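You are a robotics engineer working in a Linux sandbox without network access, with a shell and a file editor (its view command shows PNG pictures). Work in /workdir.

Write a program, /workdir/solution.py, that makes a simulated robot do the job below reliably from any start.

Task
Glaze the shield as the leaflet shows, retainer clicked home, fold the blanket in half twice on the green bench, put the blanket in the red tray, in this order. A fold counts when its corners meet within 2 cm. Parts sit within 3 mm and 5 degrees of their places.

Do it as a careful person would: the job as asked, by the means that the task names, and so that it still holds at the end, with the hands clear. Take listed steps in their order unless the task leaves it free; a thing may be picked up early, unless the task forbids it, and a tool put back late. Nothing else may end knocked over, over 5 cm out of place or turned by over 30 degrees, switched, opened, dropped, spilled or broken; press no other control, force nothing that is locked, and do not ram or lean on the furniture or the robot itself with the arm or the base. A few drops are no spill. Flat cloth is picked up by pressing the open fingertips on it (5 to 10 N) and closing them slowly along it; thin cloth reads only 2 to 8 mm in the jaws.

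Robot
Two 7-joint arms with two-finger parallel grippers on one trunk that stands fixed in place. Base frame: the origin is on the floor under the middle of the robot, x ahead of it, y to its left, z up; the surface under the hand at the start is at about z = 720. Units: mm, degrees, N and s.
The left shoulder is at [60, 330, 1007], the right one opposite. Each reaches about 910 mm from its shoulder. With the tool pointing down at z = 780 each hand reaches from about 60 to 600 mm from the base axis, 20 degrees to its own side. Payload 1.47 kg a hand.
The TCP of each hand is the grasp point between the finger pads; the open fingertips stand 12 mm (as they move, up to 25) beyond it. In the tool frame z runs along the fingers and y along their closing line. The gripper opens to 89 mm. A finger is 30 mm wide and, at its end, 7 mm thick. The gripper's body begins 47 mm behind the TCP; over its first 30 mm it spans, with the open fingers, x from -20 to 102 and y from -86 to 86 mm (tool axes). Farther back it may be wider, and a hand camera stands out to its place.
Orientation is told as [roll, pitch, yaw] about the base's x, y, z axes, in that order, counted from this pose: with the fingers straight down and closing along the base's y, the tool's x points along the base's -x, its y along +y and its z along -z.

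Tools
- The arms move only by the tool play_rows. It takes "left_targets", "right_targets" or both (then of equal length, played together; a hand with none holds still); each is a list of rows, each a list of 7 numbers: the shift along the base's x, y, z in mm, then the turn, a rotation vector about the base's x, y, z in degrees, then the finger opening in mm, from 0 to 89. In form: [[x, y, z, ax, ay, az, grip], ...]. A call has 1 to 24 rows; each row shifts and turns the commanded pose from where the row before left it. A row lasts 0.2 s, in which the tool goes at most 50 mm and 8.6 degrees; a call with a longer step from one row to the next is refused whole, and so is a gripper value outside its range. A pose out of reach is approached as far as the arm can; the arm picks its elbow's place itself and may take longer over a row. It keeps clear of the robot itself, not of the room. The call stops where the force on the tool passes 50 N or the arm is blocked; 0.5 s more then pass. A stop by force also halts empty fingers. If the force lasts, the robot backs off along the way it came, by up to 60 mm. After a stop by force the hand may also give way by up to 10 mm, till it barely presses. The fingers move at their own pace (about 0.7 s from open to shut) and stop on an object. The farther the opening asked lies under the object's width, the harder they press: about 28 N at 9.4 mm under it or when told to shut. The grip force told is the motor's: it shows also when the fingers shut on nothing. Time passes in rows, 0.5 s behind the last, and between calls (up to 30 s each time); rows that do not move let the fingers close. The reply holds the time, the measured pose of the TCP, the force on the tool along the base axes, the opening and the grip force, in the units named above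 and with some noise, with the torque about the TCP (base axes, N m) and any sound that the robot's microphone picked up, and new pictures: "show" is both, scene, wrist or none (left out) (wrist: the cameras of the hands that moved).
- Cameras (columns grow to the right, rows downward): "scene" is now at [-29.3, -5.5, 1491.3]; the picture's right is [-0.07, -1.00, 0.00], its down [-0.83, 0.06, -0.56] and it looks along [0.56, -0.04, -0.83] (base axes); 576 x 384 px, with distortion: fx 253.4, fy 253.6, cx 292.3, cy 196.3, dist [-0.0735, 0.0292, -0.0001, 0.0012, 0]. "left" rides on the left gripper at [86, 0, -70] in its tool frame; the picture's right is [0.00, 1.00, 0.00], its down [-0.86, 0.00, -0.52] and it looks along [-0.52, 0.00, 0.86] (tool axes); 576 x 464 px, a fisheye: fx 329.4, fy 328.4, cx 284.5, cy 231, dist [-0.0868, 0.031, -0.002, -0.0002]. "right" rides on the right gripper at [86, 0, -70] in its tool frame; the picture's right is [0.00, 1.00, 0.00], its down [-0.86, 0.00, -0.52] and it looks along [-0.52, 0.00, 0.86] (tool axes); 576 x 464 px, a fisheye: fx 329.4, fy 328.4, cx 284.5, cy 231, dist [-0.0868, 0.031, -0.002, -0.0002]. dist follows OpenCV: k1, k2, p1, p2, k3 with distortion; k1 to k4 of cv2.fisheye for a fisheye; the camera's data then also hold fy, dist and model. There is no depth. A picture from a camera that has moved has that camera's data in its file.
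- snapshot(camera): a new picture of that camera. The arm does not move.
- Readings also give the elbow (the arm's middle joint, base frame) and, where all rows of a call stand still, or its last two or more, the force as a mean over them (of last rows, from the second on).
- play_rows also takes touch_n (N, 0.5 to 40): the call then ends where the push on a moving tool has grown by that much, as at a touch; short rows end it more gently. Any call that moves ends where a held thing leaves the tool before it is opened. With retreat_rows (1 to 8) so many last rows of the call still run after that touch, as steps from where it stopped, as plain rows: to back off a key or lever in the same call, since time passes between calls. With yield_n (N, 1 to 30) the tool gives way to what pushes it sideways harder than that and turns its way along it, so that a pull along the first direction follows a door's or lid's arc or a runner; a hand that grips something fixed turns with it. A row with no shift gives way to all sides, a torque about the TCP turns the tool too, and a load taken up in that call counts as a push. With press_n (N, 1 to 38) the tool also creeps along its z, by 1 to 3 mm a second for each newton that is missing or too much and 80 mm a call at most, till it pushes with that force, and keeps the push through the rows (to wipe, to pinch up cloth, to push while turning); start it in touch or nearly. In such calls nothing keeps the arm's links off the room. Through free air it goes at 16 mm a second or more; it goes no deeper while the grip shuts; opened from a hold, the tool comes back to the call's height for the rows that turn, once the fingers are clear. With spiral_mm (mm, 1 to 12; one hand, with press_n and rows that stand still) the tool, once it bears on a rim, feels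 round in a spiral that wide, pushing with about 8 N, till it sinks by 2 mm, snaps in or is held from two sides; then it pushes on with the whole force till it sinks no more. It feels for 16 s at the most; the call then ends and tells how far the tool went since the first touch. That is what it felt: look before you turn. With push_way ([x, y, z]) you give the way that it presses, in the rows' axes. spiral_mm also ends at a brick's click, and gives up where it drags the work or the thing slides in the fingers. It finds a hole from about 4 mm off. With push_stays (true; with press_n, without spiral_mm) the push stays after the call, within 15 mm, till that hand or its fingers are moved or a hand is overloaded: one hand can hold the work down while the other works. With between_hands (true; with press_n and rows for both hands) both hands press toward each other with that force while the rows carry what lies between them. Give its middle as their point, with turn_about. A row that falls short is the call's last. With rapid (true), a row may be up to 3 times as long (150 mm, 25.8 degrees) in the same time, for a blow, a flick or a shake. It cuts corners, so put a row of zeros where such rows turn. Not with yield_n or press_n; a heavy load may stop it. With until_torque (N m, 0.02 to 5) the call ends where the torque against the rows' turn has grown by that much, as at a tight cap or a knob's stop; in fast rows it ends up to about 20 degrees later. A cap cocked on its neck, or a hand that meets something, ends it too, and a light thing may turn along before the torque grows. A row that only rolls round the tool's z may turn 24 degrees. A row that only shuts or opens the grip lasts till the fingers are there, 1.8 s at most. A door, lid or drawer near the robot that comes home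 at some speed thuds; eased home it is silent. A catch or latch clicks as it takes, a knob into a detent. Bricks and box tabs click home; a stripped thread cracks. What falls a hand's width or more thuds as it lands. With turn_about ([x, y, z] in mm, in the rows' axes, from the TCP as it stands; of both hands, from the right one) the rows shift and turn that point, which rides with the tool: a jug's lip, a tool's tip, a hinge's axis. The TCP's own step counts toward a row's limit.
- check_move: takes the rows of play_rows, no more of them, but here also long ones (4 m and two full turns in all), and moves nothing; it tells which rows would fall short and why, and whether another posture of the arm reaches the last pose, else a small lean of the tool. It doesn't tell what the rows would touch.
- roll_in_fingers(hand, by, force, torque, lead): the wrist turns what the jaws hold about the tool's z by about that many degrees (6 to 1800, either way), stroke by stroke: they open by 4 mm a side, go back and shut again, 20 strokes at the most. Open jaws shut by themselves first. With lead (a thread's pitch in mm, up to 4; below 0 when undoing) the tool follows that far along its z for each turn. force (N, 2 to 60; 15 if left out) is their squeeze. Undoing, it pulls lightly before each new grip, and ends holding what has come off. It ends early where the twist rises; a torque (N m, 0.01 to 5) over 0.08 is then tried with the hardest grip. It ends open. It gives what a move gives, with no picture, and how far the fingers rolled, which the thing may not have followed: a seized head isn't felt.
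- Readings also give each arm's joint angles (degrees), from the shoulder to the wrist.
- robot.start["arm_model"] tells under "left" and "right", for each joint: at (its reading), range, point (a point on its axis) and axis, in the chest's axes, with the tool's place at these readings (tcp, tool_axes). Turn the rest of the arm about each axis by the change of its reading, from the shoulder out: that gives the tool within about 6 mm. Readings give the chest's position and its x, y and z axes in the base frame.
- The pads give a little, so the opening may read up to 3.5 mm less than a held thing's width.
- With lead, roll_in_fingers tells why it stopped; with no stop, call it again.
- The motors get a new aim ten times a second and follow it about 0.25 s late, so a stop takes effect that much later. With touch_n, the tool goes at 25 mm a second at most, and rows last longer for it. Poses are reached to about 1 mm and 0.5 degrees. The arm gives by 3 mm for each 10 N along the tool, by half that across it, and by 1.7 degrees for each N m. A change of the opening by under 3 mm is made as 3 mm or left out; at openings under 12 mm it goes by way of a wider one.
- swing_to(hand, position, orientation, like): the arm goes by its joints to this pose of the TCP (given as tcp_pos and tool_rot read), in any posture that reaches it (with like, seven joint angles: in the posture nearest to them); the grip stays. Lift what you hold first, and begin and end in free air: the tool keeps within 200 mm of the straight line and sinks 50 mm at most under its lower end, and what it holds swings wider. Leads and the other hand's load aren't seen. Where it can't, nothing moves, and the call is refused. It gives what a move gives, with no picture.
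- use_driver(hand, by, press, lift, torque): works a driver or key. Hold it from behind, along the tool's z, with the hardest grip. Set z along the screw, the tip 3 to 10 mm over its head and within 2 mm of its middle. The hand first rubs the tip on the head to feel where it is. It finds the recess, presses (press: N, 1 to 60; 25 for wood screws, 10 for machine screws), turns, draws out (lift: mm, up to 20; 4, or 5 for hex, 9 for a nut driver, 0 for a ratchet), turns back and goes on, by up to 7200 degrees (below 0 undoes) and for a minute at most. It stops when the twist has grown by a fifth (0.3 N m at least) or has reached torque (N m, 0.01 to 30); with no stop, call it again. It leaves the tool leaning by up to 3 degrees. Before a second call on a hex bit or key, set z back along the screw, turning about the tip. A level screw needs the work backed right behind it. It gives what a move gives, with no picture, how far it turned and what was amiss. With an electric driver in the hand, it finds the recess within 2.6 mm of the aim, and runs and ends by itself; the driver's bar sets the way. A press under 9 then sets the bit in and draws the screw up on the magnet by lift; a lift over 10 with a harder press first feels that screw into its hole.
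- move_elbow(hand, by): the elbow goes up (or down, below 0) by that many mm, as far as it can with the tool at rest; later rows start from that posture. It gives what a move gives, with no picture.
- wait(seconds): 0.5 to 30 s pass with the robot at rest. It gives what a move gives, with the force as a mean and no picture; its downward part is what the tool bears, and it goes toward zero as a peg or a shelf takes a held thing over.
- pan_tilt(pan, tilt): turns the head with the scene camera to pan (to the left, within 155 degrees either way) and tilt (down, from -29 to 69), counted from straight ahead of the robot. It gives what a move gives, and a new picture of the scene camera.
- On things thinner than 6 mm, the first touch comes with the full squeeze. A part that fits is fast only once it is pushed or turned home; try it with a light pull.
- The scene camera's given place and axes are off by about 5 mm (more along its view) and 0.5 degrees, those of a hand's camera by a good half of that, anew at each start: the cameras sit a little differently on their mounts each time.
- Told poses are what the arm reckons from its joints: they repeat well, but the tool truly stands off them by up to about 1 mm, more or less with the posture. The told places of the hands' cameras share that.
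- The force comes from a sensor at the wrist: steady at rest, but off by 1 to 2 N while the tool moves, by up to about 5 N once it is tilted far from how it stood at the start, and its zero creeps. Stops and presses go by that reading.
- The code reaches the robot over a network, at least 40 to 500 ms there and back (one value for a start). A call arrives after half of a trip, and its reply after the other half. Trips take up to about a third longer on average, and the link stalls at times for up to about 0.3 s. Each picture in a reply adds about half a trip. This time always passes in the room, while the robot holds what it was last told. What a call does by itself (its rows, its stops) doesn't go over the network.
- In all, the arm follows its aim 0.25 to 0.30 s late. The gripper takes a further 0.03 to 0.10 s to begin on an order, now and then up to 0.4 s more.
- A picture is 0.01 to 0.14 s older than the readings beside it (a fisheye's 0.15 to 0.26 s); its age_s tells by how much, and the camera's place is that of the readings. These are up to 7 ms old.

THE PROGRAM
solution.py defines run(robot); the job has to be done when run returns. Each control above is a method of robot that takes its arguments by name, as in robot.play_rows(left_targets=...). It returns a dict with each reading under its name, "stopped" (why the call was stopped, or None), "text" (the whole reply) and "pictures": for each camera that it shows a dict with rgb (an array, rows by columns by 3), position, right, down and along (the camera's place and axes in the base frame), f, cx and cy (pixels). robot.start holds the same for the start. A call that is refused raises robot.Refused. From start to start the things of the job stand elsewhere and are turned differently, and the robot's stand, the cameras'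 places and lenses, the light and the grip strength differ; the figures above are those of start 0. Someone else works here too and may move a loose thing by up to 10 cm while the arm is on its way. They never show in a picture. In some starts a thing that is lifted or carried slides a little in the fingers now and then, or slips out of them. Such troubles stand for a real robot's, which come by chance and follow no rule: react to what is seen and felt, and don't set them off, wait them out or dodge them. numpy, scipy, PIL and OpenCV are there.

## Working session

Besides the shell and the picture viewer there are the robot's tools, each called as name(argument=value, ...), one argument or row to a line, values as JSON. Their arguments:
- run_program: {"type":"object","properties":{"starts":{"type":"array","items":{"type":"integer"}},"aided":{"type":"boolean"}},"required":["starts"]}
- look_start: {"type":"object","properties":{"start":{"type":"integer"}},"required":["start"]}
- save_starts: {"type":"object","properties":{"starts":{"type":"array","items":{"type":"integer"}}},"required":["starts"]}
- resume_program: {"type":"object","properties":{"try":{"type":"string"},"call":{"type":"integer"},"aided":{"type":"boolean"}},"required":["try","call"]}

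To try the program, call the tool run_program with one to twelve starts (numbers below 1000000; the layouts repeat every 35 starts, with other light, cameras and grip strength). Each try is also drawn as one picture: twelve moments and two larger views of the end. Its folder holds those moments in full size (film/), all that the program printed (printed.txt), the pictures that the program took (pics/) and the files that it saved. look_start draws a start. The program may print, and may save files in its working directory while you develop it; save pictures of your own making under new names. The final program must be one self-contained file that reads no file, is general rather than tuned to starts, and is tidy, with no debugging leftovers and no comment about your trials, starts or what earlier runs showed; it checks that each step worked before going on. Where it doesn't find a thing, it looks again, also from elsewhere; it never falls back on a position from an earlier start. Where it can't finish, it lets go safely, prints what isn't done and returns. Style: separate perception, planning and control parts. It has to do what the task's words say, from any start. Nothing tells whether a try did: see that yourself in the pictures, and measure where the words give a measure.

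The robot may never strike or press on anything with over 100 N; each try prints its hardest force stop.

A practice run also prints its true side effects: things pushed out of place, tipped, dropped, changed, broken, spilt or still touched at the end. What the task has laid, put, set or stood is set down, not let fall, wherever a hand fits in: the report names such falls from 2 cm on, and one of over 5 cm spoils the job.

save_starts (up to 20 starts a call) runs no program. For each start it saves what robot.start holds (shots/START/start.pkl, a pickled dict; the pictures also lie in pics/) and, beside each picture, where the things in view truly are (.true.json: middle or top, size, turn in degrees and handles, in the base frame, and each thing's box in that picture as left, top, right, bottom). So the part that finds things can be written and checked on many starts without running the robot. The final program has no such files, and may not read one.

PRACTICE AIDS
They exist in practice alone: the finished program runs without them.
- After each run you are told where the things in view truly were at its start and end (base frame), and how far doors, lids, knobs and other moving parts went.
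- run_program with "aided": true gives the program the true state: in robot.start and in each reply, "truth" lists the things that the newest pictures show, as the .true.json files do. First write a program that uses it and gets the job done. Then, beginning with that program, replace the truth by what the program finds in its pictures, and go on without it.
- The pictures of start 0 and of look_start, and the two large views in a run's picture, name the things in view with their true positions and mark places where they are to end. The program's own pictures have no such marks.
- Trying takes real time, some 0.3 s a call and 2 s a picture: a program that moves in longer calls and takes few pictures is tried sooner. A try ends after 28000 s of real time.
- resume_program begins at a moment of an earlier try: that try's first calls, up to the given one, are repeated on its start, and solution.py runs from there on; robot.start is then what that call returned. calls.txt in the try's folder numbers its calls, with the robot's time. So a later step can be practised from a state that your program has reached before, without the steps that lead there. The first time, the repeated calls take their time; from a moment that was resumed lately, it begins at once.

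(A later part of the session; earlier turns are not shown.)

run_program(
  starts=[47,48,49,50,51,52,53,54,55,56,57,58],
  aided=true,
)

```text
start 47: the program ran to its end; ended at 496 s after 187 calls; force stops 0; side effects: spatter blanket is still touched; picture: runs/029_start47/film.png
truly, at the start (base frame, mm): cover lens middle [392.0, 213.0, 733.0], turned -1.0 degrees; cover lens middle [388.0, 391.0, 733.0], turned 3.0 degrees; filter lens middle [391.0, 310.0, 733.0], turned 6.0 degrees; lens retainer middle [483.0, 94.0, 726.0], turned 2.0 degrees; blanket middle [543.0, -93.0, 740.0], its own corners [[599.0, -3.0, 721.0], [661.0, -141.0, 723.0], [472.0, -123.0, 734.0], [501.0, 52.0, 721.0]], 30% lying open; green bench top [645.0, -20.0, 720.0], turned -90.0 degrees; blanket tray top [560.0, -410.0, 724.0], turned -90.0 degrees; hand shield middle [656.0, 315.0, 744.0], turned -90.0 degrees; red tray middle [560.0, -410.0, 737.0], turned -90.0 degrees
truly, at the end (base frame, mm): cover lens middle [392.0, 213.0, 733.0], turned -1.0 degrees; cover lens middle [388.0, 391.0, 733.0], turned 3.0 degrees; filter lens middle [391.0, 310.0, 733.0], turned 6.0 degrees; blanket middle [599.0, -58.0, 725.0], its own corners [[392.0, 81.0, 721.0], [645.0, 172.0, 721.0], [577.0, -189.0, 728.0], [496.0, -274.0, 736.0]], 67% lying open; green bench top [645.0, -20.0, 720.0], turned -90.0 degrees; blanket tray top [560.0, -410.0, 724.0], turned -90.0 degrees; hand shield middle [656.0, 315.0, 744.0], turned -90.0 degrees; red tray middle [560.0, -410.0, 737.0], turned -90.0 degrees; leaflet middle [846.0, -396.0, 853.0], turned -85.0 degrees

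start 48: the program ran to its end; ended at 514 s after 194 calls; force stops 0; side effects: spatter blanket is still touched; picture: runs/029_start48/film.png
truly, at the start (base frame, mm): cover lens middle [485.0, 270.0, 733.0], turned 0.0 degrees; cover lens middle [490.0, 437.0, 733.0], turned 1.0 degrees; filter lens middle [481.0, 362.0, 733.0], turned 3.0 degrees; lens retainer middle [450.0, 144.0, 726.0], turned 68.0 degrees; blanket middle [691.0, -32.0, 739.0], its own corners [[730.0, 39.0, 721.0], [812.0, -68.0, 722.0], [563.0, -98.0, 721.0], [649.0, 99.0, 722.0]], 30% lying open; green bench top [745.0, 30.0, 720.0], turned -90.0 degrees; blanket tray top [660.0, -360.0, 724.0], turned -90.0 degrees; hand shield middle [756.0, 365.0, 744.0], turned -90.0 degrees; red tray middle [660.0, -360.0, 737.0], turned -90.0 degrees
truly, at the end (base frame, mm): cover lens middle [485.0, 270.0, 733.0], turned 0.0 degrees; cover lens middle [490.0, 437.0, 733.0], turned 1.0 degrees; filter lens middle [481.0, 362.0, 733.0], turned 3.0 degrees; lens retainer middle [477.0, 555.0, 726.0], turned 0.0 degrees; blanket middle [696.0, 16.0, 725.0], its own corners [[582.0, 249.0, 721.0], [492.0, -132.0, 724.0], [779.0, -154.0, 723.0], [682.0, 144.0, 723.0]], 70% lying open; green bench top [745.0, 30.0, 720.0], turned -90.0 degrees; blanket tray top [660.0, -360.0, 724.0], turned -90.0 degrees; hand shield middle [756.0, 365.0, 744.0], turned -90.0 degrees; leaflet middle [957.0, -307.0, 853.0], turned -95.0 degrees; red tray middle [660.0, -360.0, 737.0], turned -90.0 degrees

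start 49: the program ran to its end; ended at 427 s after 184 calls; force stops 0; side effects: spatter blanket is still touched; picture: runs/029_start49/film.png
truly, at the start (base frame, mm): cover lens middle [375.0, 216.0, 733.0], turned -10.0 degrees; cover lens middle [374.0, 386.0, 733.0], turned 3.0 degrees; filter lens middle [376.0, 300.0, 733.0], turned -1.0 degrees; lens retainer middle [448.0, 106.0, 726.0], turned -172.0 degrees; blanket middle [566.0, -112.0, 744.0], its own corners [[585.0, -53.0, 721.0], [681.0, -145.0, 721.0], [460.0, -189.0, 721.0], [482.0, -10.0, 721.0]], 22% lying open; green bench top [645.0, -20.0, 720.0], turned -90.0 degrees; blanket tray top [560.0, -410.0, 724.0], turned -90.0 degrees; hand shield middle [656.0, 315.0, 744.0], turned -90.0 degrees
truly, at the end (base frame, mm): cover lens middle [375.0, 216.0, 733.0], turned -10.0 degrees; cover lens middle [374.0, 386.0, 733.0], turned 3.0 degrees; filter lens middle [376.0, 300.0, 733.0], turned -1.0 degrees; lens retainer middle [377.0, 505.0, 726.0], turned -180.0 degrees; blanket middle [629.0, -34.0, 731.0], its own corners [[633.0, -182.0, 722.0], [543.0, 45.0, 731.0], [610.0, -22.0, 732.0], [441.0, -50.0, 721.0]], 33% lying open; green bench top [645.0, -20.0, 720.0], turned -90.0 degrees; blanket tray top [560.0, -410.0, 724.0], turned -90.0 degrees; hand shield middle [656.0, 315.0, 744.0], turned -90.0 degrees; red tray middle [560.0, -410.0, 737.0], turned -90.0 degrees; leaflet middle [861.0, -378.0, 853.0], turned -84.0 degrees

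start 50: the program ran to its end; ended at 516 s after 200 calls; force stops 0; side effects: none; picture: runs/029_start50/film.png
truly, at the start (base frame, mm): cover lens middle [495.0, 220.0, 733.0], turned 4.0 degrees; cover lens middle [485.0, 390.0, 733.0], turned 0.0 degrees; filter lens middle [489.0, 312.0, 733.0], turned -1.0 degrees; lens retainer middle [512.0, 123.0, 726.0], turned -20.0 degrees; blanket middle [609.0, -92.0, 741.0], its own corners [[633.0, -30.0, 721.0], [733.0, -120.0, 722.0], [505.0, -169.0, 735.0], [542.0, 24.0, 722.0]], 29% lying open; green bench top [745.0, -20.0, 720.0], turned -90.0 degrees; blanket tray top [660.0, -410.0, 724.0], turned -90.0 degrees
truly, at the end (base frame, mm): cover lens middle [495.0, 220.0, 733.0], turned 4.0 degrees; cover lens middle [485.0, 390.0, 733.0], turned 0.0 degrees; filter lens middle [489.0, 312.0, 733.0], turned -1.0 degrees; lens retainer middle [476.0, 505.0, 726.0], turned 0.0 degrees; blanket middle [589.0, -31.0, 730.0], its own corners [[540.0, 41.0, 721.0], [566.0, 100.0, 721.0], [475.0, 49.0, 722.0], [484.0, 38.0, 721.0]], 28% lying open; green bench top [745.0, -20.0, 720.0], turned -90.0 degrees; blanket tray top [660.0, -410.0, 724.0], turned -90.0 degrees; hand shield middle [756.0, 315.0, 744.0], turned -90.0 degrees; red tray middle [660.0, -410.0, 737.0], turned -90.0 degrees; leaflet middle [940.0, -347.0, 853.0], turned -90.0 degrees

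start 51: the program ran to its end; ended at 457 s after 185 calls; force stops 0; side effects: spatter blanket is still touched; picture: runs/029_start51/film.png
truly, at the start (base frame, mm): cover lens middle [431.0, 316.0, 733.0], turned -4.0 degrees; cover lens middle [445.0, 489.0, 733.0], turned 3.0 degrees; filter lens middle [439.0, 411.0, 733.0], turned 6.0 degrees; lens retainer middle [544.0, 231.0, 726.0], turned -10.0 degrees; blanket middle [550.0, -10.0, 738.0], its own corners [[575.0, 54.0, 721.0], [670.0, -49.0, 724.0], [468.0, -87.0, 721.0], [444.0, 103.0, 722.0]], 33% lying open; green bench top [695.0, 80.0, 720.0], turned -90.0 degrees; blanket tray top [610.0, -310.0, 724.0], turned -90.0 degrees; hand shield middle [706.0, 415.0, 744.0], turned -90.0 degrees; red tray middle [610.0, -310.0, 737.0], turned -90.0 degrees
truly, at the end (base frame, mm): cover lens middle [431.0, 316.0, 733.0], turned -4.0 degrees; cover lens middle [445.0, 489.0, 733.0], turned 3.0 degrees; filter lens middle [439.0, 411.0, 733.0], turned 6.0 degrees; lens retainer middle [426.0, 606.0, 726.0], turned 0.0 degrees; blanket middle [678.0, 70.0, 729.0], its own corners [[686.0, -125.0, 722.0], [541.0, 131.0, 723.0], [667.0, 241.0, 724.0], [536.0, 96.0, 721.0]], 35% lying open; green bench top [695.0, 80.0, 720.0], turned -90.0 degrees; leaflet middle [863.0, -244.0, 853.0], turned -91.0 degrees; red tray middle [610.0, -310.0, 737.0], turned -90.0 degrees; hand shield middle [706.0, 415.0, 744.0], turned -90.0 degrees

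start 52: the program ran to its end; ended at 472 s after 186 calls; force stops 0; side effects: none; picture: runs/029_start52/film.png
truly, at the start (base frame, mm): cover lens middle [447.0, 168.0, 733.0], turned -1.0 degrees; cover lens middle [428.0, 335.0, 733.0], turned -5.0 degrees; filter lens middle [437.0, 248.0, 733.0], turned -6.0 degrees; lens retainer middle [560.0, 69.0, 726.0], turned -3.0 degrees; blanket middle [532.0, -121.0, 743.0], its own corners [[568.0, -60.0, 721.0], [650.0, -162.0, 726.0], [424.0, -162.0, 721.0], [482.0, -16.0, 721.0]], 23% lying open; green bench top [695.0, -70.0, 720.0], turned -90.0 degrees; blanket tray top [610.0, -460.0, 724.0], turned -90.0 degrees; hand shield middle [706.0, 265.0, 744.0], turned -90.0 degrees; red tray middle [610.0, -460.0, 737.0], turned -90.0 degrees
truly, at the end (base frame, mm): cover lens middle [452.0, 165.0, 733.0], turned 5.0 degrees; cover lens middle [428.0, 335.0, 733.0], turned -5.0 degrees; filter lens middle [437.0, 248.0, 733.0], turned -6.0 degrees; lens retainer middle [427.0, 455.0, 726.0], turned 0.0 degrees; blanket middle [584.0, -81.0, 728.0], its own corners [[605.0, 66.0, 721.0], [473.0, 1.0, 722.0], [460.0, -4.0, 721.0], [583.0, -47.0, 721.0]], 32% lying open; green bench top [695.0, -70.0, 720.0], turned -90.0 degrees; blanket tray top [610.0, -460.0, 724.0], turned -90.0 degrees; hand shield middle [706.0, 265.0, 744.0], turned -90.0 degrees; red tray middle [610.0, -460.0, 737.0], turned -90.0 degrees; leaflet middle [895.0, -435.0, 853.0], turned -84.0 degrees

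start 53: the program ran to its end; ended at 492 s after 181 calls; force stops 0; side effects: none; picture: runs/029_start53/film.png
truly, at the start (base frame, mm): cover lens middle [487.0, 317.0, 733.0], turned -11.0 degrees; cover lens middle [486.0, 486.0, 733.0], turned 9.0 degrees; filter lens middle [487.0, 410.0, 733.0], turned -2.0 degrees; lens retainer middle [457.0, 173.0, 726.0], turned -78.0 degrees; blanket middle [645.0, -19.0, 739.0], its own corners [[686.0, 68.0, 721.0], [775.0, -52.0, 721.0], [537.0, -53.0, 721.0], [591.0, 109.0, 722.0]], 30% lying open; green bench top [745.0, 80.0, 720.0], turned -90.0 degrees; blanket tray top [660.0, -310.0, 724.0], turned -90.0 degrees; red tray middle [660.0, -310.0, 737.0], turned -90.0 degrees; hand shield middle [756.0, 415.0, 744.0], turned -90.0 degrees
truly, at the end (base frame, mm): cover lens middle [529.0, 296.0, 729.0], turned 8.0 degrees; cover lens middle [486.0, 486.0, 733.0], turned 9.0 degrees; filter lens middle [487.0, 410.0, 733.0], turned -2.0 degrees; lens retainer middle [475.0, 606.0, 726.0], turned 0.0 degrees; blanket middle [590.0, 64.0, 731.0], its own corners [[574.0, 189.0, 730.0], [485.0, 145.0, 721.0], [496.0, 127.0, 721.0], [544.0, 118.0, 721.0]], 26% lying open; green bench top [745.0, 80.0, 720.0], turned -90.0 degrees; blanket tray top [660.0, -310.0, 724.0], turned -90.0 degrees; hand shield middle [756.0, 415.0, 744.0], turned -90.0 degrees; red tray middle [660.0, -310.0, 737.0], turned -90.0 degrees; leaflet middle [940.0, -246.0, 853.0], turned -100.0 degrees

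start 54: the program ran to its end; ended at 389 s after 156 calls; force stops 0; side effects: spatter blanket is still touched; picture: runs/029_start54/film.png
truly, at the start (base frame, mm): cover lens middle [383.0, 367.0, 733.0], turned 7.0 degrees; cover lens middle [383.0, 546.0, 733.0], turned 4.0 degrees; filter lens middle [388.0, 461.0, 733.0], turned 2.0 degrees; lens retainer middle [409.0, 277.0, 726.0], turned 21.0 degrees; blanket middle [497.0, 33.0, 741.0], its own corners [[524.0, 113.0, 721.0], [610.0, -8.0, 721.0], [387.0, -23.0, 721.0], [421.0, 143.0, 722.0]], 26% lying open; green bench top [645.0, 130.0, 720.0], turned -90.0 degrees; blanket tray top [560.0, -260.0, 724.0], turned -90.0 degrees; hand shield middle [656.0, 465.0, 744.0], turned -90.0 degrees; red tray middle [560.0, -260.0, 737.0], turned -90.0 degrees
truly, at the end (base frame, mm): cover lens middle [383.0, 367.0, 733.0], turned 7.0 degrees; cover lens middle [383.0, 546.0, 733.0], turned 4.0 degrees; filter lens middle [388.0, 461.0, 733.0], turned 2.0 degrees; lens retainer middle [408.0, 268.0, 726.0], turned 34.0 degrees; blanket middle [630.0, 134.0, 728.0], its own corners [[425.0, 55.0, 724.0], [631.0, -45.0, 740.0], [542.0, 228.0, 744.0], [628.0, 304.0, 721.0]], 50% lying open; green bench top [645.0, 130.0, 720.0], turned -90.0 degrees; leaflet middle [838.0, -169.0, 853.0], turned -86.0 degrees; hand shield middle [656.0, 465.0, 744.0], turned -90.0 degrees; red tray middle [560.0, -262.0, 737.0], turned -90.0 degrees

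start 55: the program ran to its end; ended at 395 s after 145 calls; force stops 0; side effects: spatter blanket is still touched; picture: runs/029_start55/film.png
truly, at the start (base frame, mm): cover lens middle [385.0, 320.0, 733.0], turned 0.0 degrees; cover lens middle [385.0, 490.0, 733.0], turned 0.0 degrees; filter lens middle [384.0, 409.0, 733.0], turned 7.0 degrees; lens retainer middle [512.0, 239.0, 726.0], turned -10.0 degrees; blanket middle [600.0, 6.0, 743.0], its own corners [[673.0, 61.0, 721.0], [706.0, -71.0, 721.0], [493.0, -58.0, 721.0], [582.0, 140.0, 723.0]], 25% lying open; green bench top [645.0, 80.0, 720.0], turned -90.0 degrees; blanket tray top [560.0, -310.0, 724.0], turned -90.0 degrees; hand shield middle [656.0, 415.0, 744.0], turned -90.0 degrees; red tray middle [560.0, -310.0, 737.0], turned -90.0 degrees
truly, at the end (base frame, mm): cover lens middle [385.0, 320.0, 733.0], turned 0.0 degrees; cover lens middle [385.0, 490.0, 733.0], turned 0.0 degrees; filter lens middle [384.0, 409.0, 733.0], turned 7.0 degrees; lens retainer middle [377.0, 605.0, 726.0], turned 0.0 degrees; blanket middle [537.0, 85.0, 727.0], its own corners [[685.0, -48.0, 729.0], [635.0, 161.0, 722.0], [396.0, 299.0, 721.0], [327.0, 25.0, 721.0]], 64% lying open; green bench top [645.0, 80.0, 720.0], turned -90.0 degrees; blanket tray top [560.0, -310.0, 724.0], turned -90.0 degrees; hand shield middle [656.0, 415.0, 744.0], turned -90.0 degrees; leaflet middle [872.0, -238.0, 853.0], turned -85.0 degrees; red tray middle [560.0, -310.0, 737.0], turned -90.0 degrees

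start 56: the program ran to its end; ended at 387 s after 118 calls; force stops 0; side effects: spatter blanket is still touched; picture: runs/029_start56/film.png
truly, at the start (base frame, mm): cover lens middle [495.0, 324.0, 733.0], turned 10.0 degrees; cover lens middle [475.0, 486.0, 733.0], turned 13.0 degrees; filter lens middle [482.0, 407.0, 733.0], turned -2.0 degrees; lens retainer middle [544.0, 220.0, 726.0], turned -1.0 degrees; blanket middle [658.0, -24.0, 739.0], its own corners [[679.0, 34.0, 721.0], [774.0, -76.0, 722.0], [546.0, -92.0, 721.0], [609.0, 79.0, 747.0]], 31% lying open; green bench top [745.0, 80.0, 720.0], turned -90.0 degrees; blanket tray top [660.0, -310.0, 724.0], turned -90.0 degrees
truly, at the end (base frame, mm): cover lens middle [495.0, 324.0, 733.0], turned 10.0 degrees; cover lens middle [475.0, 486.0, 733.0], turned 13.0 degrees; filter lens middle [482.0, 407.0, 733.0], turned -2.0 degrees; lens retainer middle [475.0, 605.0, 726.0], turned 0.0 degrees; blanket middle [675.0, 41.0, 726.0], its own corners [[544.0, -19.0, 722.0], [474.0, 190.0, 721.0], [728.0, 244.0, 729.0], [707.0, -57.0, 724.0]], 61% lying open; green bench top [745.0, 80.0, 720.0], turned -90.0 degrees; blanket tray top [660.0, -310.0, 724.0], turned -90.0 degrees; hand shield middle [756.0, 415.0, 744.0], turned -90.0 degrees; leaflet middle [950.0, -256.0, 853.0], turned -88.0 degrees; red tray middle [660.0, -310.0, 737.0], turned -90.0 degrees

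start 57: the program ran to its end; ended at 485 s after 196 calls; force stops 0; side effects: spatter blanket is still touched; picture: runs/029_start57/film.png
truly, at the start (base frame, mm): cover lens middle [424.0, 170.0, 733.0], turned 2.0 degrees; cover lens middle [433.0, 339.0, 733.0], turned 3.0 degrees; filter lens middle [438.0, 260.0, 733.0], turned -5.0 degrees; lens retainer middle [549.0, 54.0, 726.0], turned -11.0 degrees; blanket middle [599.0, -125.0, 738.0], its own corners [[625.0, -76.0, 721.0], [719.0, -167.0, 725.0], [521.0, -174.0, 721.0], [466.0, 12.0, 721.0]], 34% lying open; green bench top [695.0, -70.0, 720.0], turned -90.0 degrees; blanket tray top [610.0, -460.0, 724.0], turned -90.0 degrees; hand shield middle [706.0, 265.0, 744.0], turned -90.0 degrees
truly, at the end (base frame, mm): cover lens middle [424.0, 170.0, 733.0], turned 2.0 degrees; cover lens middle [433.0, 339.0, 733.0], turned 3.0 degrees; filter lens middle [438.0, 260.0, 733.0], turned -5.0 degrees; lens retainer middle [427.0, 455.0, 726.0], turned 0.0 degrees; blanket middle [680.0, -79.0, 729.0], its own corners [[539.0, -236.0, 721.0], [606.0, 57.0, 733.0], [646.0, 85.0, 727.0], [697.0, -280.0, 721.0]], 44% lying open; green bench top [695.0, -70.0, 720.0], turned -90.0 degrees; blanket tray top [610.0, -460.0, 724.0], turned -90.0 degrees; hand shield middle [706.0, 265.0, 744.0], turned -90.0 degrees; red tray middle [610.0, -460.0, 737.0], turned -90.0 degrees; leaflet middle [906.0, -378.0, 853.0], turned -90.0 degrees

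start 58: the program ran to its end; ended at 424 s after 184 calls; force stops 0; side effects: spatter blanket is still touched; picture: runs/029_start58/film.png
truly, at the start (base frame, mm): cover lens middle [492.0, 314.0, 733.0], turned 7.0 degrees; cover lens middle [488.0, 484.0, 733.0], turned 1.0 degrees; filter lens middle [490.0, 401.0, 733.0], turned 8.0 degrees; lens retainer middle [516.0, 214.0, 726.0], turned 14.0 degrees; blanket middle [637.0, -8.0, 740.0], its own corners [[662.0, 73.0, 721.0], [757.0, -37.0, 721.0], [532.0, -84.0, 721.0], [491.0, 96.0, 722.0]], 27% lying open; green bench top [745.0, 80.0, 720.0], turned -90.0 degrees; blanket tray top [660.0, -310.0, 724.0], turned -90.0 degrees
truly, at the end (base frame, mm): cover lens middle [492.0, 314.0, 733.0], turned 7.0 degrees; cover lens middle [488.0, 484.0, 733.0], turned 1.0 degrees; filter lens middle [490.0, 401.0, 733.0], turned 8.0 degrees; lens retainer middle [475.0, 625.0, 726.0], turned 0.0 degrees; blanket middle [728.0, 53.0, 734.0], its own corners [[726.0, -99.0, 725.0], [579.0, -43.0, 721.0], [728.0, 61.0, 769.0], [645.0, 162.0, 727.0]], 31% lying open; green bench top [745.0, 80.0, 720.0], turned -90.0 degrees; blanket tray top [660.0, -310.0, 724.0], turned -90.0 degrees; leaflet middle [974.0, -158.0, 853.0], turned -92.0 degrees; hand shield middle [756.0, 415.0, 744.0], turned -90.0 degrees; red tray middle [660.0, -310.0, 737.0], turned -90.0 degrees
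```

```bash
cd /workdir; python3 my/cs.py 029 | cut -c1-220; grep -v "^together" runs/029_start48/log.txt | cut -c1-200 | head -60
```

```text
47 e0 e0 e388 
   #90 w1133 sq [386.7 388. 394.6 388.6] [ 3.4 3.3 5.3 36.2] z[1, 4, 1, 1] d45 
   #90 w1133 sq [386.7 388. 394.6 388.6] [ 3.4 3.3 5.3 36.2] z[1, 4, 1, 1] d45 
   #103 w1247 sq [394.1 392.3 343.1 344.7] [3.4 9.9 1.6 1.9] z[3, 6, 8, 3] d7 
   #124 w1382 sq [391.1 399. 392.5 398. ] [2. 6.2 5.7 2.4] z[6, 1, 9, 1] d3 
   #124 w1382 sq [391.1 399. 392.5 398. ] [2. 6.2 5.7 2.4] z[6, 1, 9, 1] d3 
      #138 w1533 patch [403.5 205.3] 0.964 gaps [397, 3, 391, 7, 398, 390] z[1, 2, 10, 2] 
      #153 w1658 patch [253.5 240. ] 0.764 gaps [83, 121, 8, 42, 50, 116] z[1, 1, 10, 2] ROUND 0 True False e0 CRASH Traceback
48 e0 e398 
   #77 w971 sq [392.3 399.6 400.7 398.2] [ 3.7 3.7 11.7 4.7] z[1, 1, 1, 1] d8 
   #77 w971 sq [392.3 399.6 400.7 398.2] [ 3.7 3.7 11.7 4.7] z[1, 1, 1, 1] d8 
   #90 w1114 sq [398.3 394.7 297.7 306. ] [8.5 4. 0.1 0.9] z[2, 3, 1, 4] d20 
   #111 w1288 sq [391.1 403.8 400.6 396.8] [5.4 2.4 4.8 7.1] z[3, 1, 1, 4] d9 
   #111 w1288 sq [391.1 403.8 400.6 396.8] [5.4 2.4 4.8 7.1] z[3, 1, 1, 4] d9 
      #125 w1413 patch [405.2 206.8] 0.968 gaps [399, 5, 392, 9, 401, 390] z[1, 1, 3, 5] 
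      #139 w1573 patch [278.9 255.5] 0.699 gaps [145, 97, 4, 161, 164, 92] z[1, 1, 1, 4] ROUND 0 True False CRASH Traceback
49 e0 e326 e389 
   #114 w1427 sq [391.1 397.2 396.5 397.5] [1.9 3.3 9.9 7.4] z[1, 1, 2, 1] d12 
   #114 w1427 sq [391.1 397.2 396.5 397.5] [1.9 3.3 9.9 7.4] z[1, 1, 2, 1] d12 
      #129 w1538 patch [408. 207.] 0.963 gaps [394, 7, 393, 2, 395, 392] z[1, 6, 10, 2] 
      #144 w1701 patch [251.7 241.4] 0.767 gaps [61, 110, 22, 74, 73, 122] z[1, 8, 4, 1] ROUND 0 True False e0 CRASH Traceback
50 e0 e294 e396 
   #80 w1083 sq [389.4 398.7 394.4 397. ] [2. 3.9 5.5 4.8] z[3, 1, 1, 1] d10 
   #80 w1083 sq [389.4 398.7 394.4 397. ] [2. 3.9 5.5 4.8] z[3, 1, 1, 1] d10 
      #94 w1243 patch [405.  205.5] 0.967 gaps [395, 5, 392, 7, 399, 388] z[1, 1, 3, 2] 
      #110 w1387 patch [290.3 262.4] 0.730 gaps [144, 231, 35, 74, 96, 200] z[1, 3, 1, 1] ROUND 0 True False e0 e395 
   #168 w2004 sq [391.5 397.3 395.3 397.8] [2.6 8.4 7.4 4.1] z[1, 1, 1, 14] d16 
   #168 w2004 sq [391.5 397.3 395.3 397.8] [2.6 8.4 7.4 4.1] z[1, 1, 1, 14] d16 
      #182 w2167 patch [406.  204.3] 0.975 gaps [395, 7, 385, 13, 398, 382] z[1, 1, 3, 14] 
      #197 w2302 patch [249. 243.] 0.755 gaps [64, 104, 14, 56, 65, 102] z[1, 1, 2, 1] ROUND 1 True False CRASH Traceback
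51 e0 e385 
   #77 w989 sq [385.3 392.7 391.4 392.5] [3.7 3. 9.2 4.8] z[7, 6, 1, 1] d6 
   #77 w989 sq [385.3 392.7 391.4 392.5] [3.7 3. 9.2 4.8] z[7, 6, 1, 1] d6 
      #91 w1130 patch [400.5 201. ] 0.968 gaps [5, 394, 5, 394, 399, 389] z[1, 8, 3, 1] 
      #105 w1260 patch [235.5 208.5] 0.865 gaps [122, 22, 99, 26, 122, 101] z[1, 1, 1, 1] ROUND 0 True False e0 e394 clear ['right'] CRASH Traceback
52 e0 e0 e246 e391 
   #119 w1566 sq [389.8 391.9 391.1 353.8] [ 3.8 3. 12.4 1.7] z[1, 1, 2, 1] d-33 
   #119 w1566 sq [389.8 391.9 391.1 353.8] [ 3.8 3. 12.4 1.7] z[1, 1, 2, 1] d-33 
   #133 w1694 sq [392.9 396.9 344.9 346. ] [4.4 3.8 1.1 2.5] z[3, 1, 1, 5] d5 
   #154 w1843 sq [388.9 400. 397.4 398.8] [4. 2.6 4.2 4.2] z[3, 1, 2, 9] d6 
   #154 w1843 sq [388.9 400. 397.4 398.8] [4. 2.6 4.2 4.2] z[3, 1, 2, 9] d6 
      #168 w1989 patch [405.  205.5] 0.968 gaps [8, 391, 5, 396, 398, 389] z[1, 2, 3, 1] 
      #183 w2166 patch [270.8 269.6] 0.700 gaps [147, 13, 130, 115, 161, 120] z[1, 2, 1, 1] ROUND 0 True False CRASH Traceback
53 e0 e397 e0 e395 
   #112 w1449 sq [375.8 393.6 390.5 392.7] [2.2 2.9 4.3 5.2] z[1, 5, 1, 1] d6 
   #112 w1449 sq [375.8 393.6 390.5 392.7] [2.2 2.9 4.3 5.2] z[1, 5, 1, 1] d6 
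   #125 w1594 sq [394. 391.4 338.4 345.1] [ 5.4 3.4 13.1 2.1] z[3, 1, 1, 3] d-23 
   #146 w1730 sq [384.4 397.1 393. 394. ] [3.4 2. 6.5 4.8] z[1, 1, 1, 11] d9 
   #146 w1730 sq [384.4 397.1 393. 394. ] [3.4 2. 6.5 4.8] z[1, 1, 1, 11] d9 
      #160 w1909 patch [401.3 203.2] 0.970 gaps [16, 391, 5, 396, 399, 388] z[1, 1, 3, 1] 
      #174 w2053 patch [233.3 222.4] 0.792 gaps [99, 21, 48, 77, 99, 64] z[10, 1, 1, 1] ROUND 0 True False CRASH Traceback
54 e0 e380 e0 e0 e0 CRASH Traceback
55 e0 e0 e0 e0 e0 e0 CRASH Traceback
56 e0 e0 e0 e0 e0 e0 e0 CRASH Traceback
57 e0 e0 e396 
   #103 w1209 sq [390.4 394.1 349.4 388.5] [ 2.3 3.9 17.4 18.7] z[1, 3, 8, 1] d-71 
   #103 w1209 sq [390.4 394.1 349.4 388.5] [ 2.3 3.9 17.4 18.7] z[1, 3, 8, 1] d-71 
   #116 w1316 sq [398.3 394.7 343.4 340.8] [6.7 8.4 1.2 0.3] z[2, 5, 14, 2] d8 
   #138 w1430 sq [394. 398.2 393.8 395.9] [4. 6.4 6.4 6.3] z[1, 1, 8, 1] d3 
   #138 w1430 sq [394. 398.2 393.8 395.9] [4. 6.4 6.4 6.3] z[1, 1, 8, 1] d3 
      #152 w1573 patch [412.9 207.4] 0.945 gaps [398, 23, 390, 20, 409, 378] z[1, 3, 7, 3] ROUND 0 False False e0 CRASH Traceback
58 e0 e0 e388 
   #112 w1340 sq [386.9 395.5 392.9 394.1] [1.9 4.6 5.9 6.3] z[1, 3, 7, 9] d7 
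   #112 w1340 sq [386.9 395.5 392.9 394.1] [1.9 4.6 5.9 6.3] z[1, 3, 7, 9] d7 
      #126 w1440 patch [399. 204.] 0.966 gaps [3, 393, 4, 394, 396, 391] z[1, 4, 9, 1] 
      #140 w1559 patch [269.9 268.2] 0.689 gaps [116, 29, 175, 149, 145, 155] z[1, 1, 4, 1] ROUND 0 True False e0 CRASH Traceback
VARIANT 0
S [756. 365.]
layout Layout(front=np.float64(391.59999999999997), left=np.float64(254.0), tray=Patch(centre=array([ 659. , -357.2]), axis=array([1., 0.]), size=array([267., 267.]), fill=np.float64(0.929681020927203
## survey call 17 t 40.10 w 94 [[730, 39, 721], [812, -68, 722], [563, -98, 721], [649, 99, 722]] [134, 250, 214, 100, 216, 233] [292.2 233.8] 0.71
pinch [('left', [634.0, 51.0, 743.0], [0.0, 0.0], 2.3)]
pinch [('right', [557.0, -107.0, 743.0], [0.0, 0.0], 2.3)]
stretched 412.50
## survey call 36 t 92.00 w 517 [[673, -9, 721], [857, -144, 725], [605, 38, 721], [793, 219, 739]] [228, 310, 260, 257, 82, 368] [449.7 228.2] 0.48
end 0.00
pinch [('right', [656.0, 43.0, 743.0], [0.0, 0.0], 0.0)]
pinch [('right', [671.0, 47.0, 744.0], [-0.0, 2.0], 2.1)]
stretched 285.85
## survey call 54 t 139.00 w 797 [[465, 205, 721], [464, -190, 721], [745, -155, 722], [739, 154, 722]] [395, 283, 309, 278, 456, 440] [406.2 347.5] 0.96
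end 397.92
pinch [('left', [525.0, 188.0, 743.0], [0.0, 0.0], 2.3), ('right', [526.0, -177.0, 743.0], [0.0, 0.0], 2.3)]
stretched 371.36
## survey call 69 t 181.10 w 937 [[389, 214, 623], [381, -174, 622], [680, -182, 721], [681, 208, 721]] [388, 299, 390, 292, 491, 485] [400.9 308.2] 0.98
far depth 297.60 {'left': np.float64(8.475588059276728), 'right': np.float64(3.4639712778303324)}
## survey call 77 t 199.40 w 971 [[400, 216, 721], [394, -171, 721], [788, -183, 721], [793, 206, 721]] [387, 394, 389, 393, 556, 548] [406.8 401. ] 0.97
square [392.3 399.6 400.7 398.2] [ 3.7  3.7 11.7  4.7]
square [392.3 399.6 400.7 398.2] [ 3.7  3.7 11.7  4.7]
pinch [('left', [462.0, 201.0, 743.0], [0.0, 0.0], 2.3), ('right', [458.0, -160.0, 743.0], [0.0, 0.0], 2.3)]
stretched 371.54
## survey call 90 t 238.60 w 1114 [[716, 214, 722], [701, -174, 723], [450, -180, 721], [457, 211, 724]] [388, 251, 391, 259, 475, 455] [418.5 307.5] 0.94
square [398.3 394.7 297.7 306. ] [8.5 4.  0.1 0.9]
pinch [('left', [516.0, 201.0, 743.0], [0.0, 0.0], 2.3), ('right', [509.0, -165.0, 743.0], [0.0, 0.0], 2.8)]
stretched 373.56
## survey call 103 t 279.80 w 1254 [[680, 216, 723], [681, -181, 721], [390, -180, 623], [375, 202, 625]] [397, 291, 382, 305, 490, 490] [404.8 306.6] 0.98
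far depth 297.00 {'left': np.float64(3.350370481187018), 'right': np.float64(4.920329704162779)}
## survey call 111 t 299.10 w 1288 [[794, 217, 723], [795, -181, 721], [404, -183, 721], [401, 202, 724]] [398, 391, 385, 393, 558, 549] [404.8 404.7] 0.97
square [391.1 403.8 400.6 396.8] [5.4 2.4 4.8 7.1]
square [391.1 403.8 400.6 396.8] [5.4 2.4 4.8 7.1]
pinch [('left', [605.0, 198.0, 743.0], [0.0, 0.0], 2.8), ('right', [607.0, -168.0, 743.0], [0.0, 0.0], 2.3)]
stretched 374.41
## placed call 121 t 330.40 w 1395 [[422, 216, 721], [426, -183, 721], [421, -185, 723], [419, 207, 725]] [399, 5, 392, 9, 401, 390] [596. 200. 730.] [ 597. -168.  730.]
## survey call 125 t 339.20 w 1413 [[422, 216, 721], [426, -183, 721], [421, -185, 723], [419, 207, 725]] [399, 5, 392, 9, 401, 390] [405.2 206.8] 0.97
patch [405.2 206.8] 0.968
pinch [('left', [606.0, 21.0, 739.0], [0.0, 0.0], 3.2), ('right', [448.0, 21.0, 739.0], [0.0, 0.0], 12.9)]
## gripped call 131 t 357.20 w 1493 [[433, 199, 721], [431, -162, 721], [427, -164, 723], [427, 186, 725]] [361, 4, 350, 14, 363, 348]
## lifted call 132 t 361.00 w 1516 [[565, 249, 721], [547, 123, 721], [471, 185, 733], [473, 220, 753]] [127, 98, 35, 96, 113, 122] [651. 207. 917.] [493. 206. 916.]
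## placed call 134 t 366.10 w 1546 [[621, 176, 721], [554, 48, 721], [474, 103, 721], [478, 100, 724]] [144, 97, 5, 161, 164, 92] [651. -64. 734.] [493. -64. 734.]
## survey call 139 t 379.20 w 1573 [[620, 178, 721], [554, 48, 721], [474, 103, 721], [478, 101, 724]] [145, 97, 4, 161, 164, 92] [278.9 255.5] 0.70
patch [278.9 255.5] 0.699
ROUND 0 True False
layout Layout(front=np.float64(390.6195320935897), left=np.float64(253.91322475055023), tray=Patch(centre=array([ 658.9, -358.8]), axis=array([0., 1.]), size=array([267., 267.]), fill=np.float64(0.940
## survey call 147 t 402.40 w 1605 [[620, 178, 721], [554, 48, 721], [474, 103, 721], [478, 101, 724]] [145, 97, 4, 161, 164, 92] [279.2 255.6] 0.70
pinch [('left', [628.0, 126.0, 743.0], [0.0, 0.0], 0.0)]
pinch [('left', [625.0, 145.0, 743.0], [0.0, 0.0], 0.0)]
pinch [('left', [622.0, 162.0, 743.0], [0.0, 0.0], 0.0)]
## survey call 169 t 444.20 w 1728 [[603, 242, 721], [556, 104, 721], [467, 147, 721], [470, 146, 724]] [145, 98, 3, 164, 165, 95] [280.3 255.4] 0.70
pinch [('left', [617.0, 192.0, 743.0], [0.0, 0.0], 0.0)]
pinch [('left', [618.0, 197.0, 743.0], [0.0, 0.0], 1.6)]
pinch [('right', [555.0, -103.0, 743.0], [0.0, 0.0], 3.7)]
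stretched 389.20
CRASH Traceback (most recent call last):
  File "solution.py", line 1908, in run
    try: fn(Spy(robot))
         ~~^^^^^^^^^^^^
  File "solution.py", line 1964, in experiment
    DevFolder(H).fold_and_stow(); note('FINISHED', int(time.time() - T0))
```

```bash
cd /workdir && for k in 47 48 49 50 51 52 53 58; do echo "== $k"; grep -A7 "^patch \[4\|^patch \[39" runs/029_start$k/log.txt | grep -v "^together" | cut -c1-190 | head -8; done; echo; grep -B1 -A7 "^patch \[4" runs/027_start37/log.txt | cut -c1-190; grep -n "def second_fold" -A42 runs/026_start35/solution.py 2>/dev/null | head -5; ls runs/026_start35
```

```text
== 47
patch [403.5 205.3] 0.964
pinch [('left', [492.0, -29.0, 739.0], [0.0, 0.0], 3.5), ('right', [336.0, -28.0, 739.0], [0.0, 0.0], 11.2)]
## gripped call 145 t 380.10 w 1583 [[324, -220, 721], [323, 138, 721], [319, 138, 729], [321, -211, 722]] [358, 4, 349, 9, 358, 349]
## lifted call 146 t 383.30 w 1603 [[469, 100, 722], [510, 199, 721], [413, 174, 760], [434, 150, 737]] [107, 100, 31, 61, 92, 90] [588. 153. 917.] [433. 154. 917.]
## placed call 148 t 388.00 w 1630 [[461, 39, 721], [517, 100, 721], [411, 41, 730], [419, 38, 722]] [82, 121, 8, 42, 50, 115] [ 589. -115.  734.] [ 431. -116.  733.]
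## survey call 153 t 398.40 w 1658 [[461, 39, 721], [517, 101, 721], [411, 41, 730], [419, 38, 722]] [83, 121, 8, 42, 50, 116] [253.5 240. ] 0.76
== 48
patch [405.2 206.8] 0.968
pinch [('left', [606.0, 21.0, 739.0], [0.0, 0.0], 3.2), ('right', [448.0, 21.0, 739.0], [0.0, 0.0], 12.9)]
## gripped call 131 t 357.20 w 1493 [[433, 199, 721], [431, -162, 721], [427, -164, 723], [427, 186, 725]] [361, 4, 350, 14, 363, 348]
## lifted call 132 t 361.00 w 1516 [[565, 249, 721], [547, 123, 721], [471, 185, 733], [473, 220, 753]] [127, 98, 35, 96, 113, 122] [651. 207. 917.] [493. 206. 916.]
## placed call 134 t 366.10 w 1546 [[621, 176, 721], [554, 48, 721], [474, 103, 721], [478, 100, 724]] [144, 97, 5, 161, 164, 92] [651. -64. 734.] [493. -64. 734.]
## survey call 139 t 379.20 w 1573 [[620, 178, 721], [554, 48, 721], [474, 103, 721], [478, 101, 724]] [145, 97, 4, 161, 164, 92] [278.9 255.5] 0.70
== 49
patch [408. 207.] 0.963
pinch [('left', [483.0, -28.0, 739.0], [0.0, 0.0], 3.6), ('right', [325.0, -28.0, 739.0], [0.0, 0.0], 8.3)]
## gripped call 136 t 315.10 w 1618 [[317, -208, 721], [314, 135, 726], [308, 136, 731], [316, -206, 722]] [343, 6, 342, 2, 344, 341]
## lifted call 137 t 319.00 w 1644 [[467, 139, 721], [486, 200, 725], [409, 178, 754], [428, 128, 747]] [63, 80, 53, 40, 69, 92] [583. 154. 916.] [426. 154. 917.]
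## placed call 139 t 323.50 w 1673 [[483, 42, 721], [510, 97, 728], [410, 49, 724], [410, 27, 721]] [61, 110, 22, 74, 73, 122] [ 582. -116.  734.] [ 424. -115.  734.]
## survey call 144 t 334.10 w 1701 [[483, 42, 721], [510, 97, 728], [410, 49, 724], [410, 27, 721]] [61, 110, 22, 74, 73, 122] [251.7 241.4] 0.77
== 50
patch [405.  205.5] 0.967
pinch [('left', [587.0, -26.0, 739.0], [0.0, 0.0], 11.5), ('right', [431.0, -26.0, 739.0], [0.0, 0.0], 11.5)]
## gripped call 102 t 265.60 w 1305 [[420, -218, 721], [415, 139, 721], [411, 142, 723], [416, -208, 722]] [357, 5, 350, 10, 360, 347]
## lifted call 103 t 269.10 w 1325 [[505, 110, 721], [606, 200, 727], [473, 186, 753], [497, 145, 734]] [135, 133, 47, 35, 82, 122] [650. 155. 917.] [494. 157. 916.]
## placed call 105 t 273.50 w 1353 [[537, 107, 721], [680, 127, 722], [463, 45, 721], [498, 44, 721]] [144, 231, 35, 74, 96, 200] [ 651. -113.  734.] [ 494. -113.  734.]
## survey call 110 t 287.60 w 1387 [[537, 107, 721], [680, 127, 723], [463, 45, 721], [498, 44, 721]] [144, 231, 35, 74, 96, 200] [290.3 262.4] 0.73
--
patch [406.  204.3] 0.975
== 51
patch [400.5 201. ] 0.968
pinch [('left', [538.0, 69.0, 739.0], [0.0, 0.0], 4.0), ('right', [386.0, 69.0, 739.0], [0.0, 0.0], 10.8)]
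## gripped call 97 t 243.70 w 1174 [[386, -115, 721], [383, -109, 727], [365, 237, 723], [368, 233, 721]] [6, 346, 5, 348, 352, 342]
## lifted call 98 t 247.20 w 1195 [[546, 268, 721], [491, 238, 740], [461, 247, 756], [537, 283, 721]] [62, 31, 84, 17, 87, 64] [634. 249. 917.] [482. 251. 917.]
## placed call 100 t 252.60 w 1232 [[577, 176, 721], [468, 122, 721], [459, 143, 721], [551, 180, 721]] [121, 22, 99, 26, 122, 101] [634. -18. 734.] [481. -19. 735.]
## survey call 105 t 265.20 w 1260 [[577, 177, 721], [468, 122, 721], [459, 143, 721], [551, 181, 721]] [122, 22, 99, 26, 122, 101] [235.5 208.5] 0.87
== 52
patch [405.  205.5] 0.968
pinch [('left', [545.0, -78.0, 739.0], [0.0, 0.0], 10.5), ('right', [388.0, -78.0, 739.0], [0.0, 0.0], 12.1)]
## gripped call 175 t 443.80 w 2061 [[377, 98, 721], [372, 89, 724], [366, -260, 723], [371, -258, 721]] [10, 349, 5, 356, 358, 347]
## lifted call 176 t 447.70 w 2090 [[564, 149, 721], [476, 131, 754], [461, 97, 738], [582, 35, 721]] [89, 37, 135, 115, 115, 143] [639. 103. 916.] [484. 104. 917.]
## placed call 178 t 453.30 w 2139 [[605, 65, 721], [474, 1, 722], [460, -4, 721], [583, -47, 721]] [145, 14, 130, 114, 160, 119] [ 638. -165.  733.] [ 482. -165.  733.]
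## survey call 183 t 464.60 w 2166 [[605, 66, 721], [473, 1, 722], [460, -4, 721], [583, -47, 721]] [147, 13, 130, 115, 161, 120] [270.8 269.6] 0.70
== 53
patch [401.3 203.2] 0.970
pinch [('left', [588.0, 74.0, 739.0], [0.0, 0.0], 4.2), ('right', [434.0, 79.0, 739.0], [0.0, 0.0], 11.8)]
## gripped call 166 t 452.70 w 1961 [[440, 253, 721], [426, 245, 721], [412, -95, 723], [416, -92, 721]] [16, 340, 5, 345, 349, 337]
## lifted call 167 t 455.50 w 1975 [[548, 274, 721], [486, 274, 749], [492, 258, 733], [529, 235, 721]] [62, 17, 43, 43, 58, 58] [650. 254. 917.] [495. 255. 916.]
## placed call 169 t 461.40 w 2013 [[574, 188, 730], [485, 145, 721], [497, 127, 721], [544, 118, 721]] [98, 21, 47, 76, 98, 64] [649. -15. 734.] [495. -16. 734.]
## survey call 174 t 474.40 w 2053 [[574, 189, 730], [485, 145, 721], [496, 127, 721], [544, 118, 721]] [99, 21, 48, 77, 99, 64] [233.3 222.4] 0.79
== 58
patch [399. 204.] 0.966
pinch [('left', [592.0, 68.0, 739.0], [0.0, 0.0], 10.4), ('right', [437.0, 68.0, 739.0], [0.0, 0.0], 11.3)]
## gripped call 132 t 299.90 w 1478 [[423, -122, 721], [420, -116, 724], [416, 235, 729], [420, 233, 721]] [6, 351, 4, 355, 357, 349]
## lifted call 133 t 302.60 w 1492 [[584, 174, 721], [488, 253, 735], [476, 263, 755], [604, 299, 721]] [124, 15, 132, 126, 139, 124] [650. 250. 917.] [495. 251. 916.]
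## placed call 135 t 307.80 w 1531 [[596, 73, 721], [495, 133, 721], [467, 140, 723], [623, 221, 721]] [117, 28, 175, 150, 145, 155] [649. -18. 733.] [494. -18. 734.]
## survey call 140 t 318.30 w 1559 [[596, 74, 721], [495, 133, 721], [467, 141, 724], [623, 221, 721]] [116, 29, 175, 149, 145, 155] [269.9 268.2] 0.69

## survey call 23 t 427.00 w 1092 [[367, 258, 725], [362, -130, 724], [366, -133, 721], [364, 258, 723]] [388, 5, 391, 3, 391, 388] [406.5 205.5] 0.97
patch [406.5 205.5] 0.966
pinch [('left', [539.0, 66.0, 739.0], [0.0, 0.0], 10.8), ('right', [382.0, 66.0, 739.0], [0.0, 0.0], 11.2)]
## gripped call 29 t 442.10 w 1155 [[369, 231, 724], [350, -99, 725], [353, -103, 721], [367, 232, 723]] [330, 5, 335, 2, 334, 331]
together None [10.8, 11.5]
## lifted call 30 t 444.90 w 1172 [[462, 260, 756], [455, 245, 745], [456, 250, 738], [460, 249, 752]] [16, 5, 4, 11, 11, 6] [637. 249. 917.] [479. 251. 917.]
together None [10.8, 11.2]
## placed call 32 t 449.80 w 1201 [[464, 143, 728], [455, 139, 721], [456, 154, 721], [461, 145, 728]] [9, 15, 10, 3, 13, 8] [635. -20. 734.] [480. -20. 734.]
## survey call 37 t 460.40 w 1223 [[464, 143, 729], [455, 139, 721], [456, 154, 721], [462, 145, 728]] [9, 15, 10, 2, 13, 9] [213. 207.] 0.95
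1664:    def second_fold(self, strip):
1665-        """Lifts the strip by the middles of its long edges and lays both halves down sideways."""
1666-        hands, layout = self.hands, self.layout
1667-        angle = wrap(heading(strip.axis) - 90, 180)
1668-        self.park("right")
calls.log
calls.txt
film
film.png
log.txt
o
pics
printed.txt
solution.py
v
```

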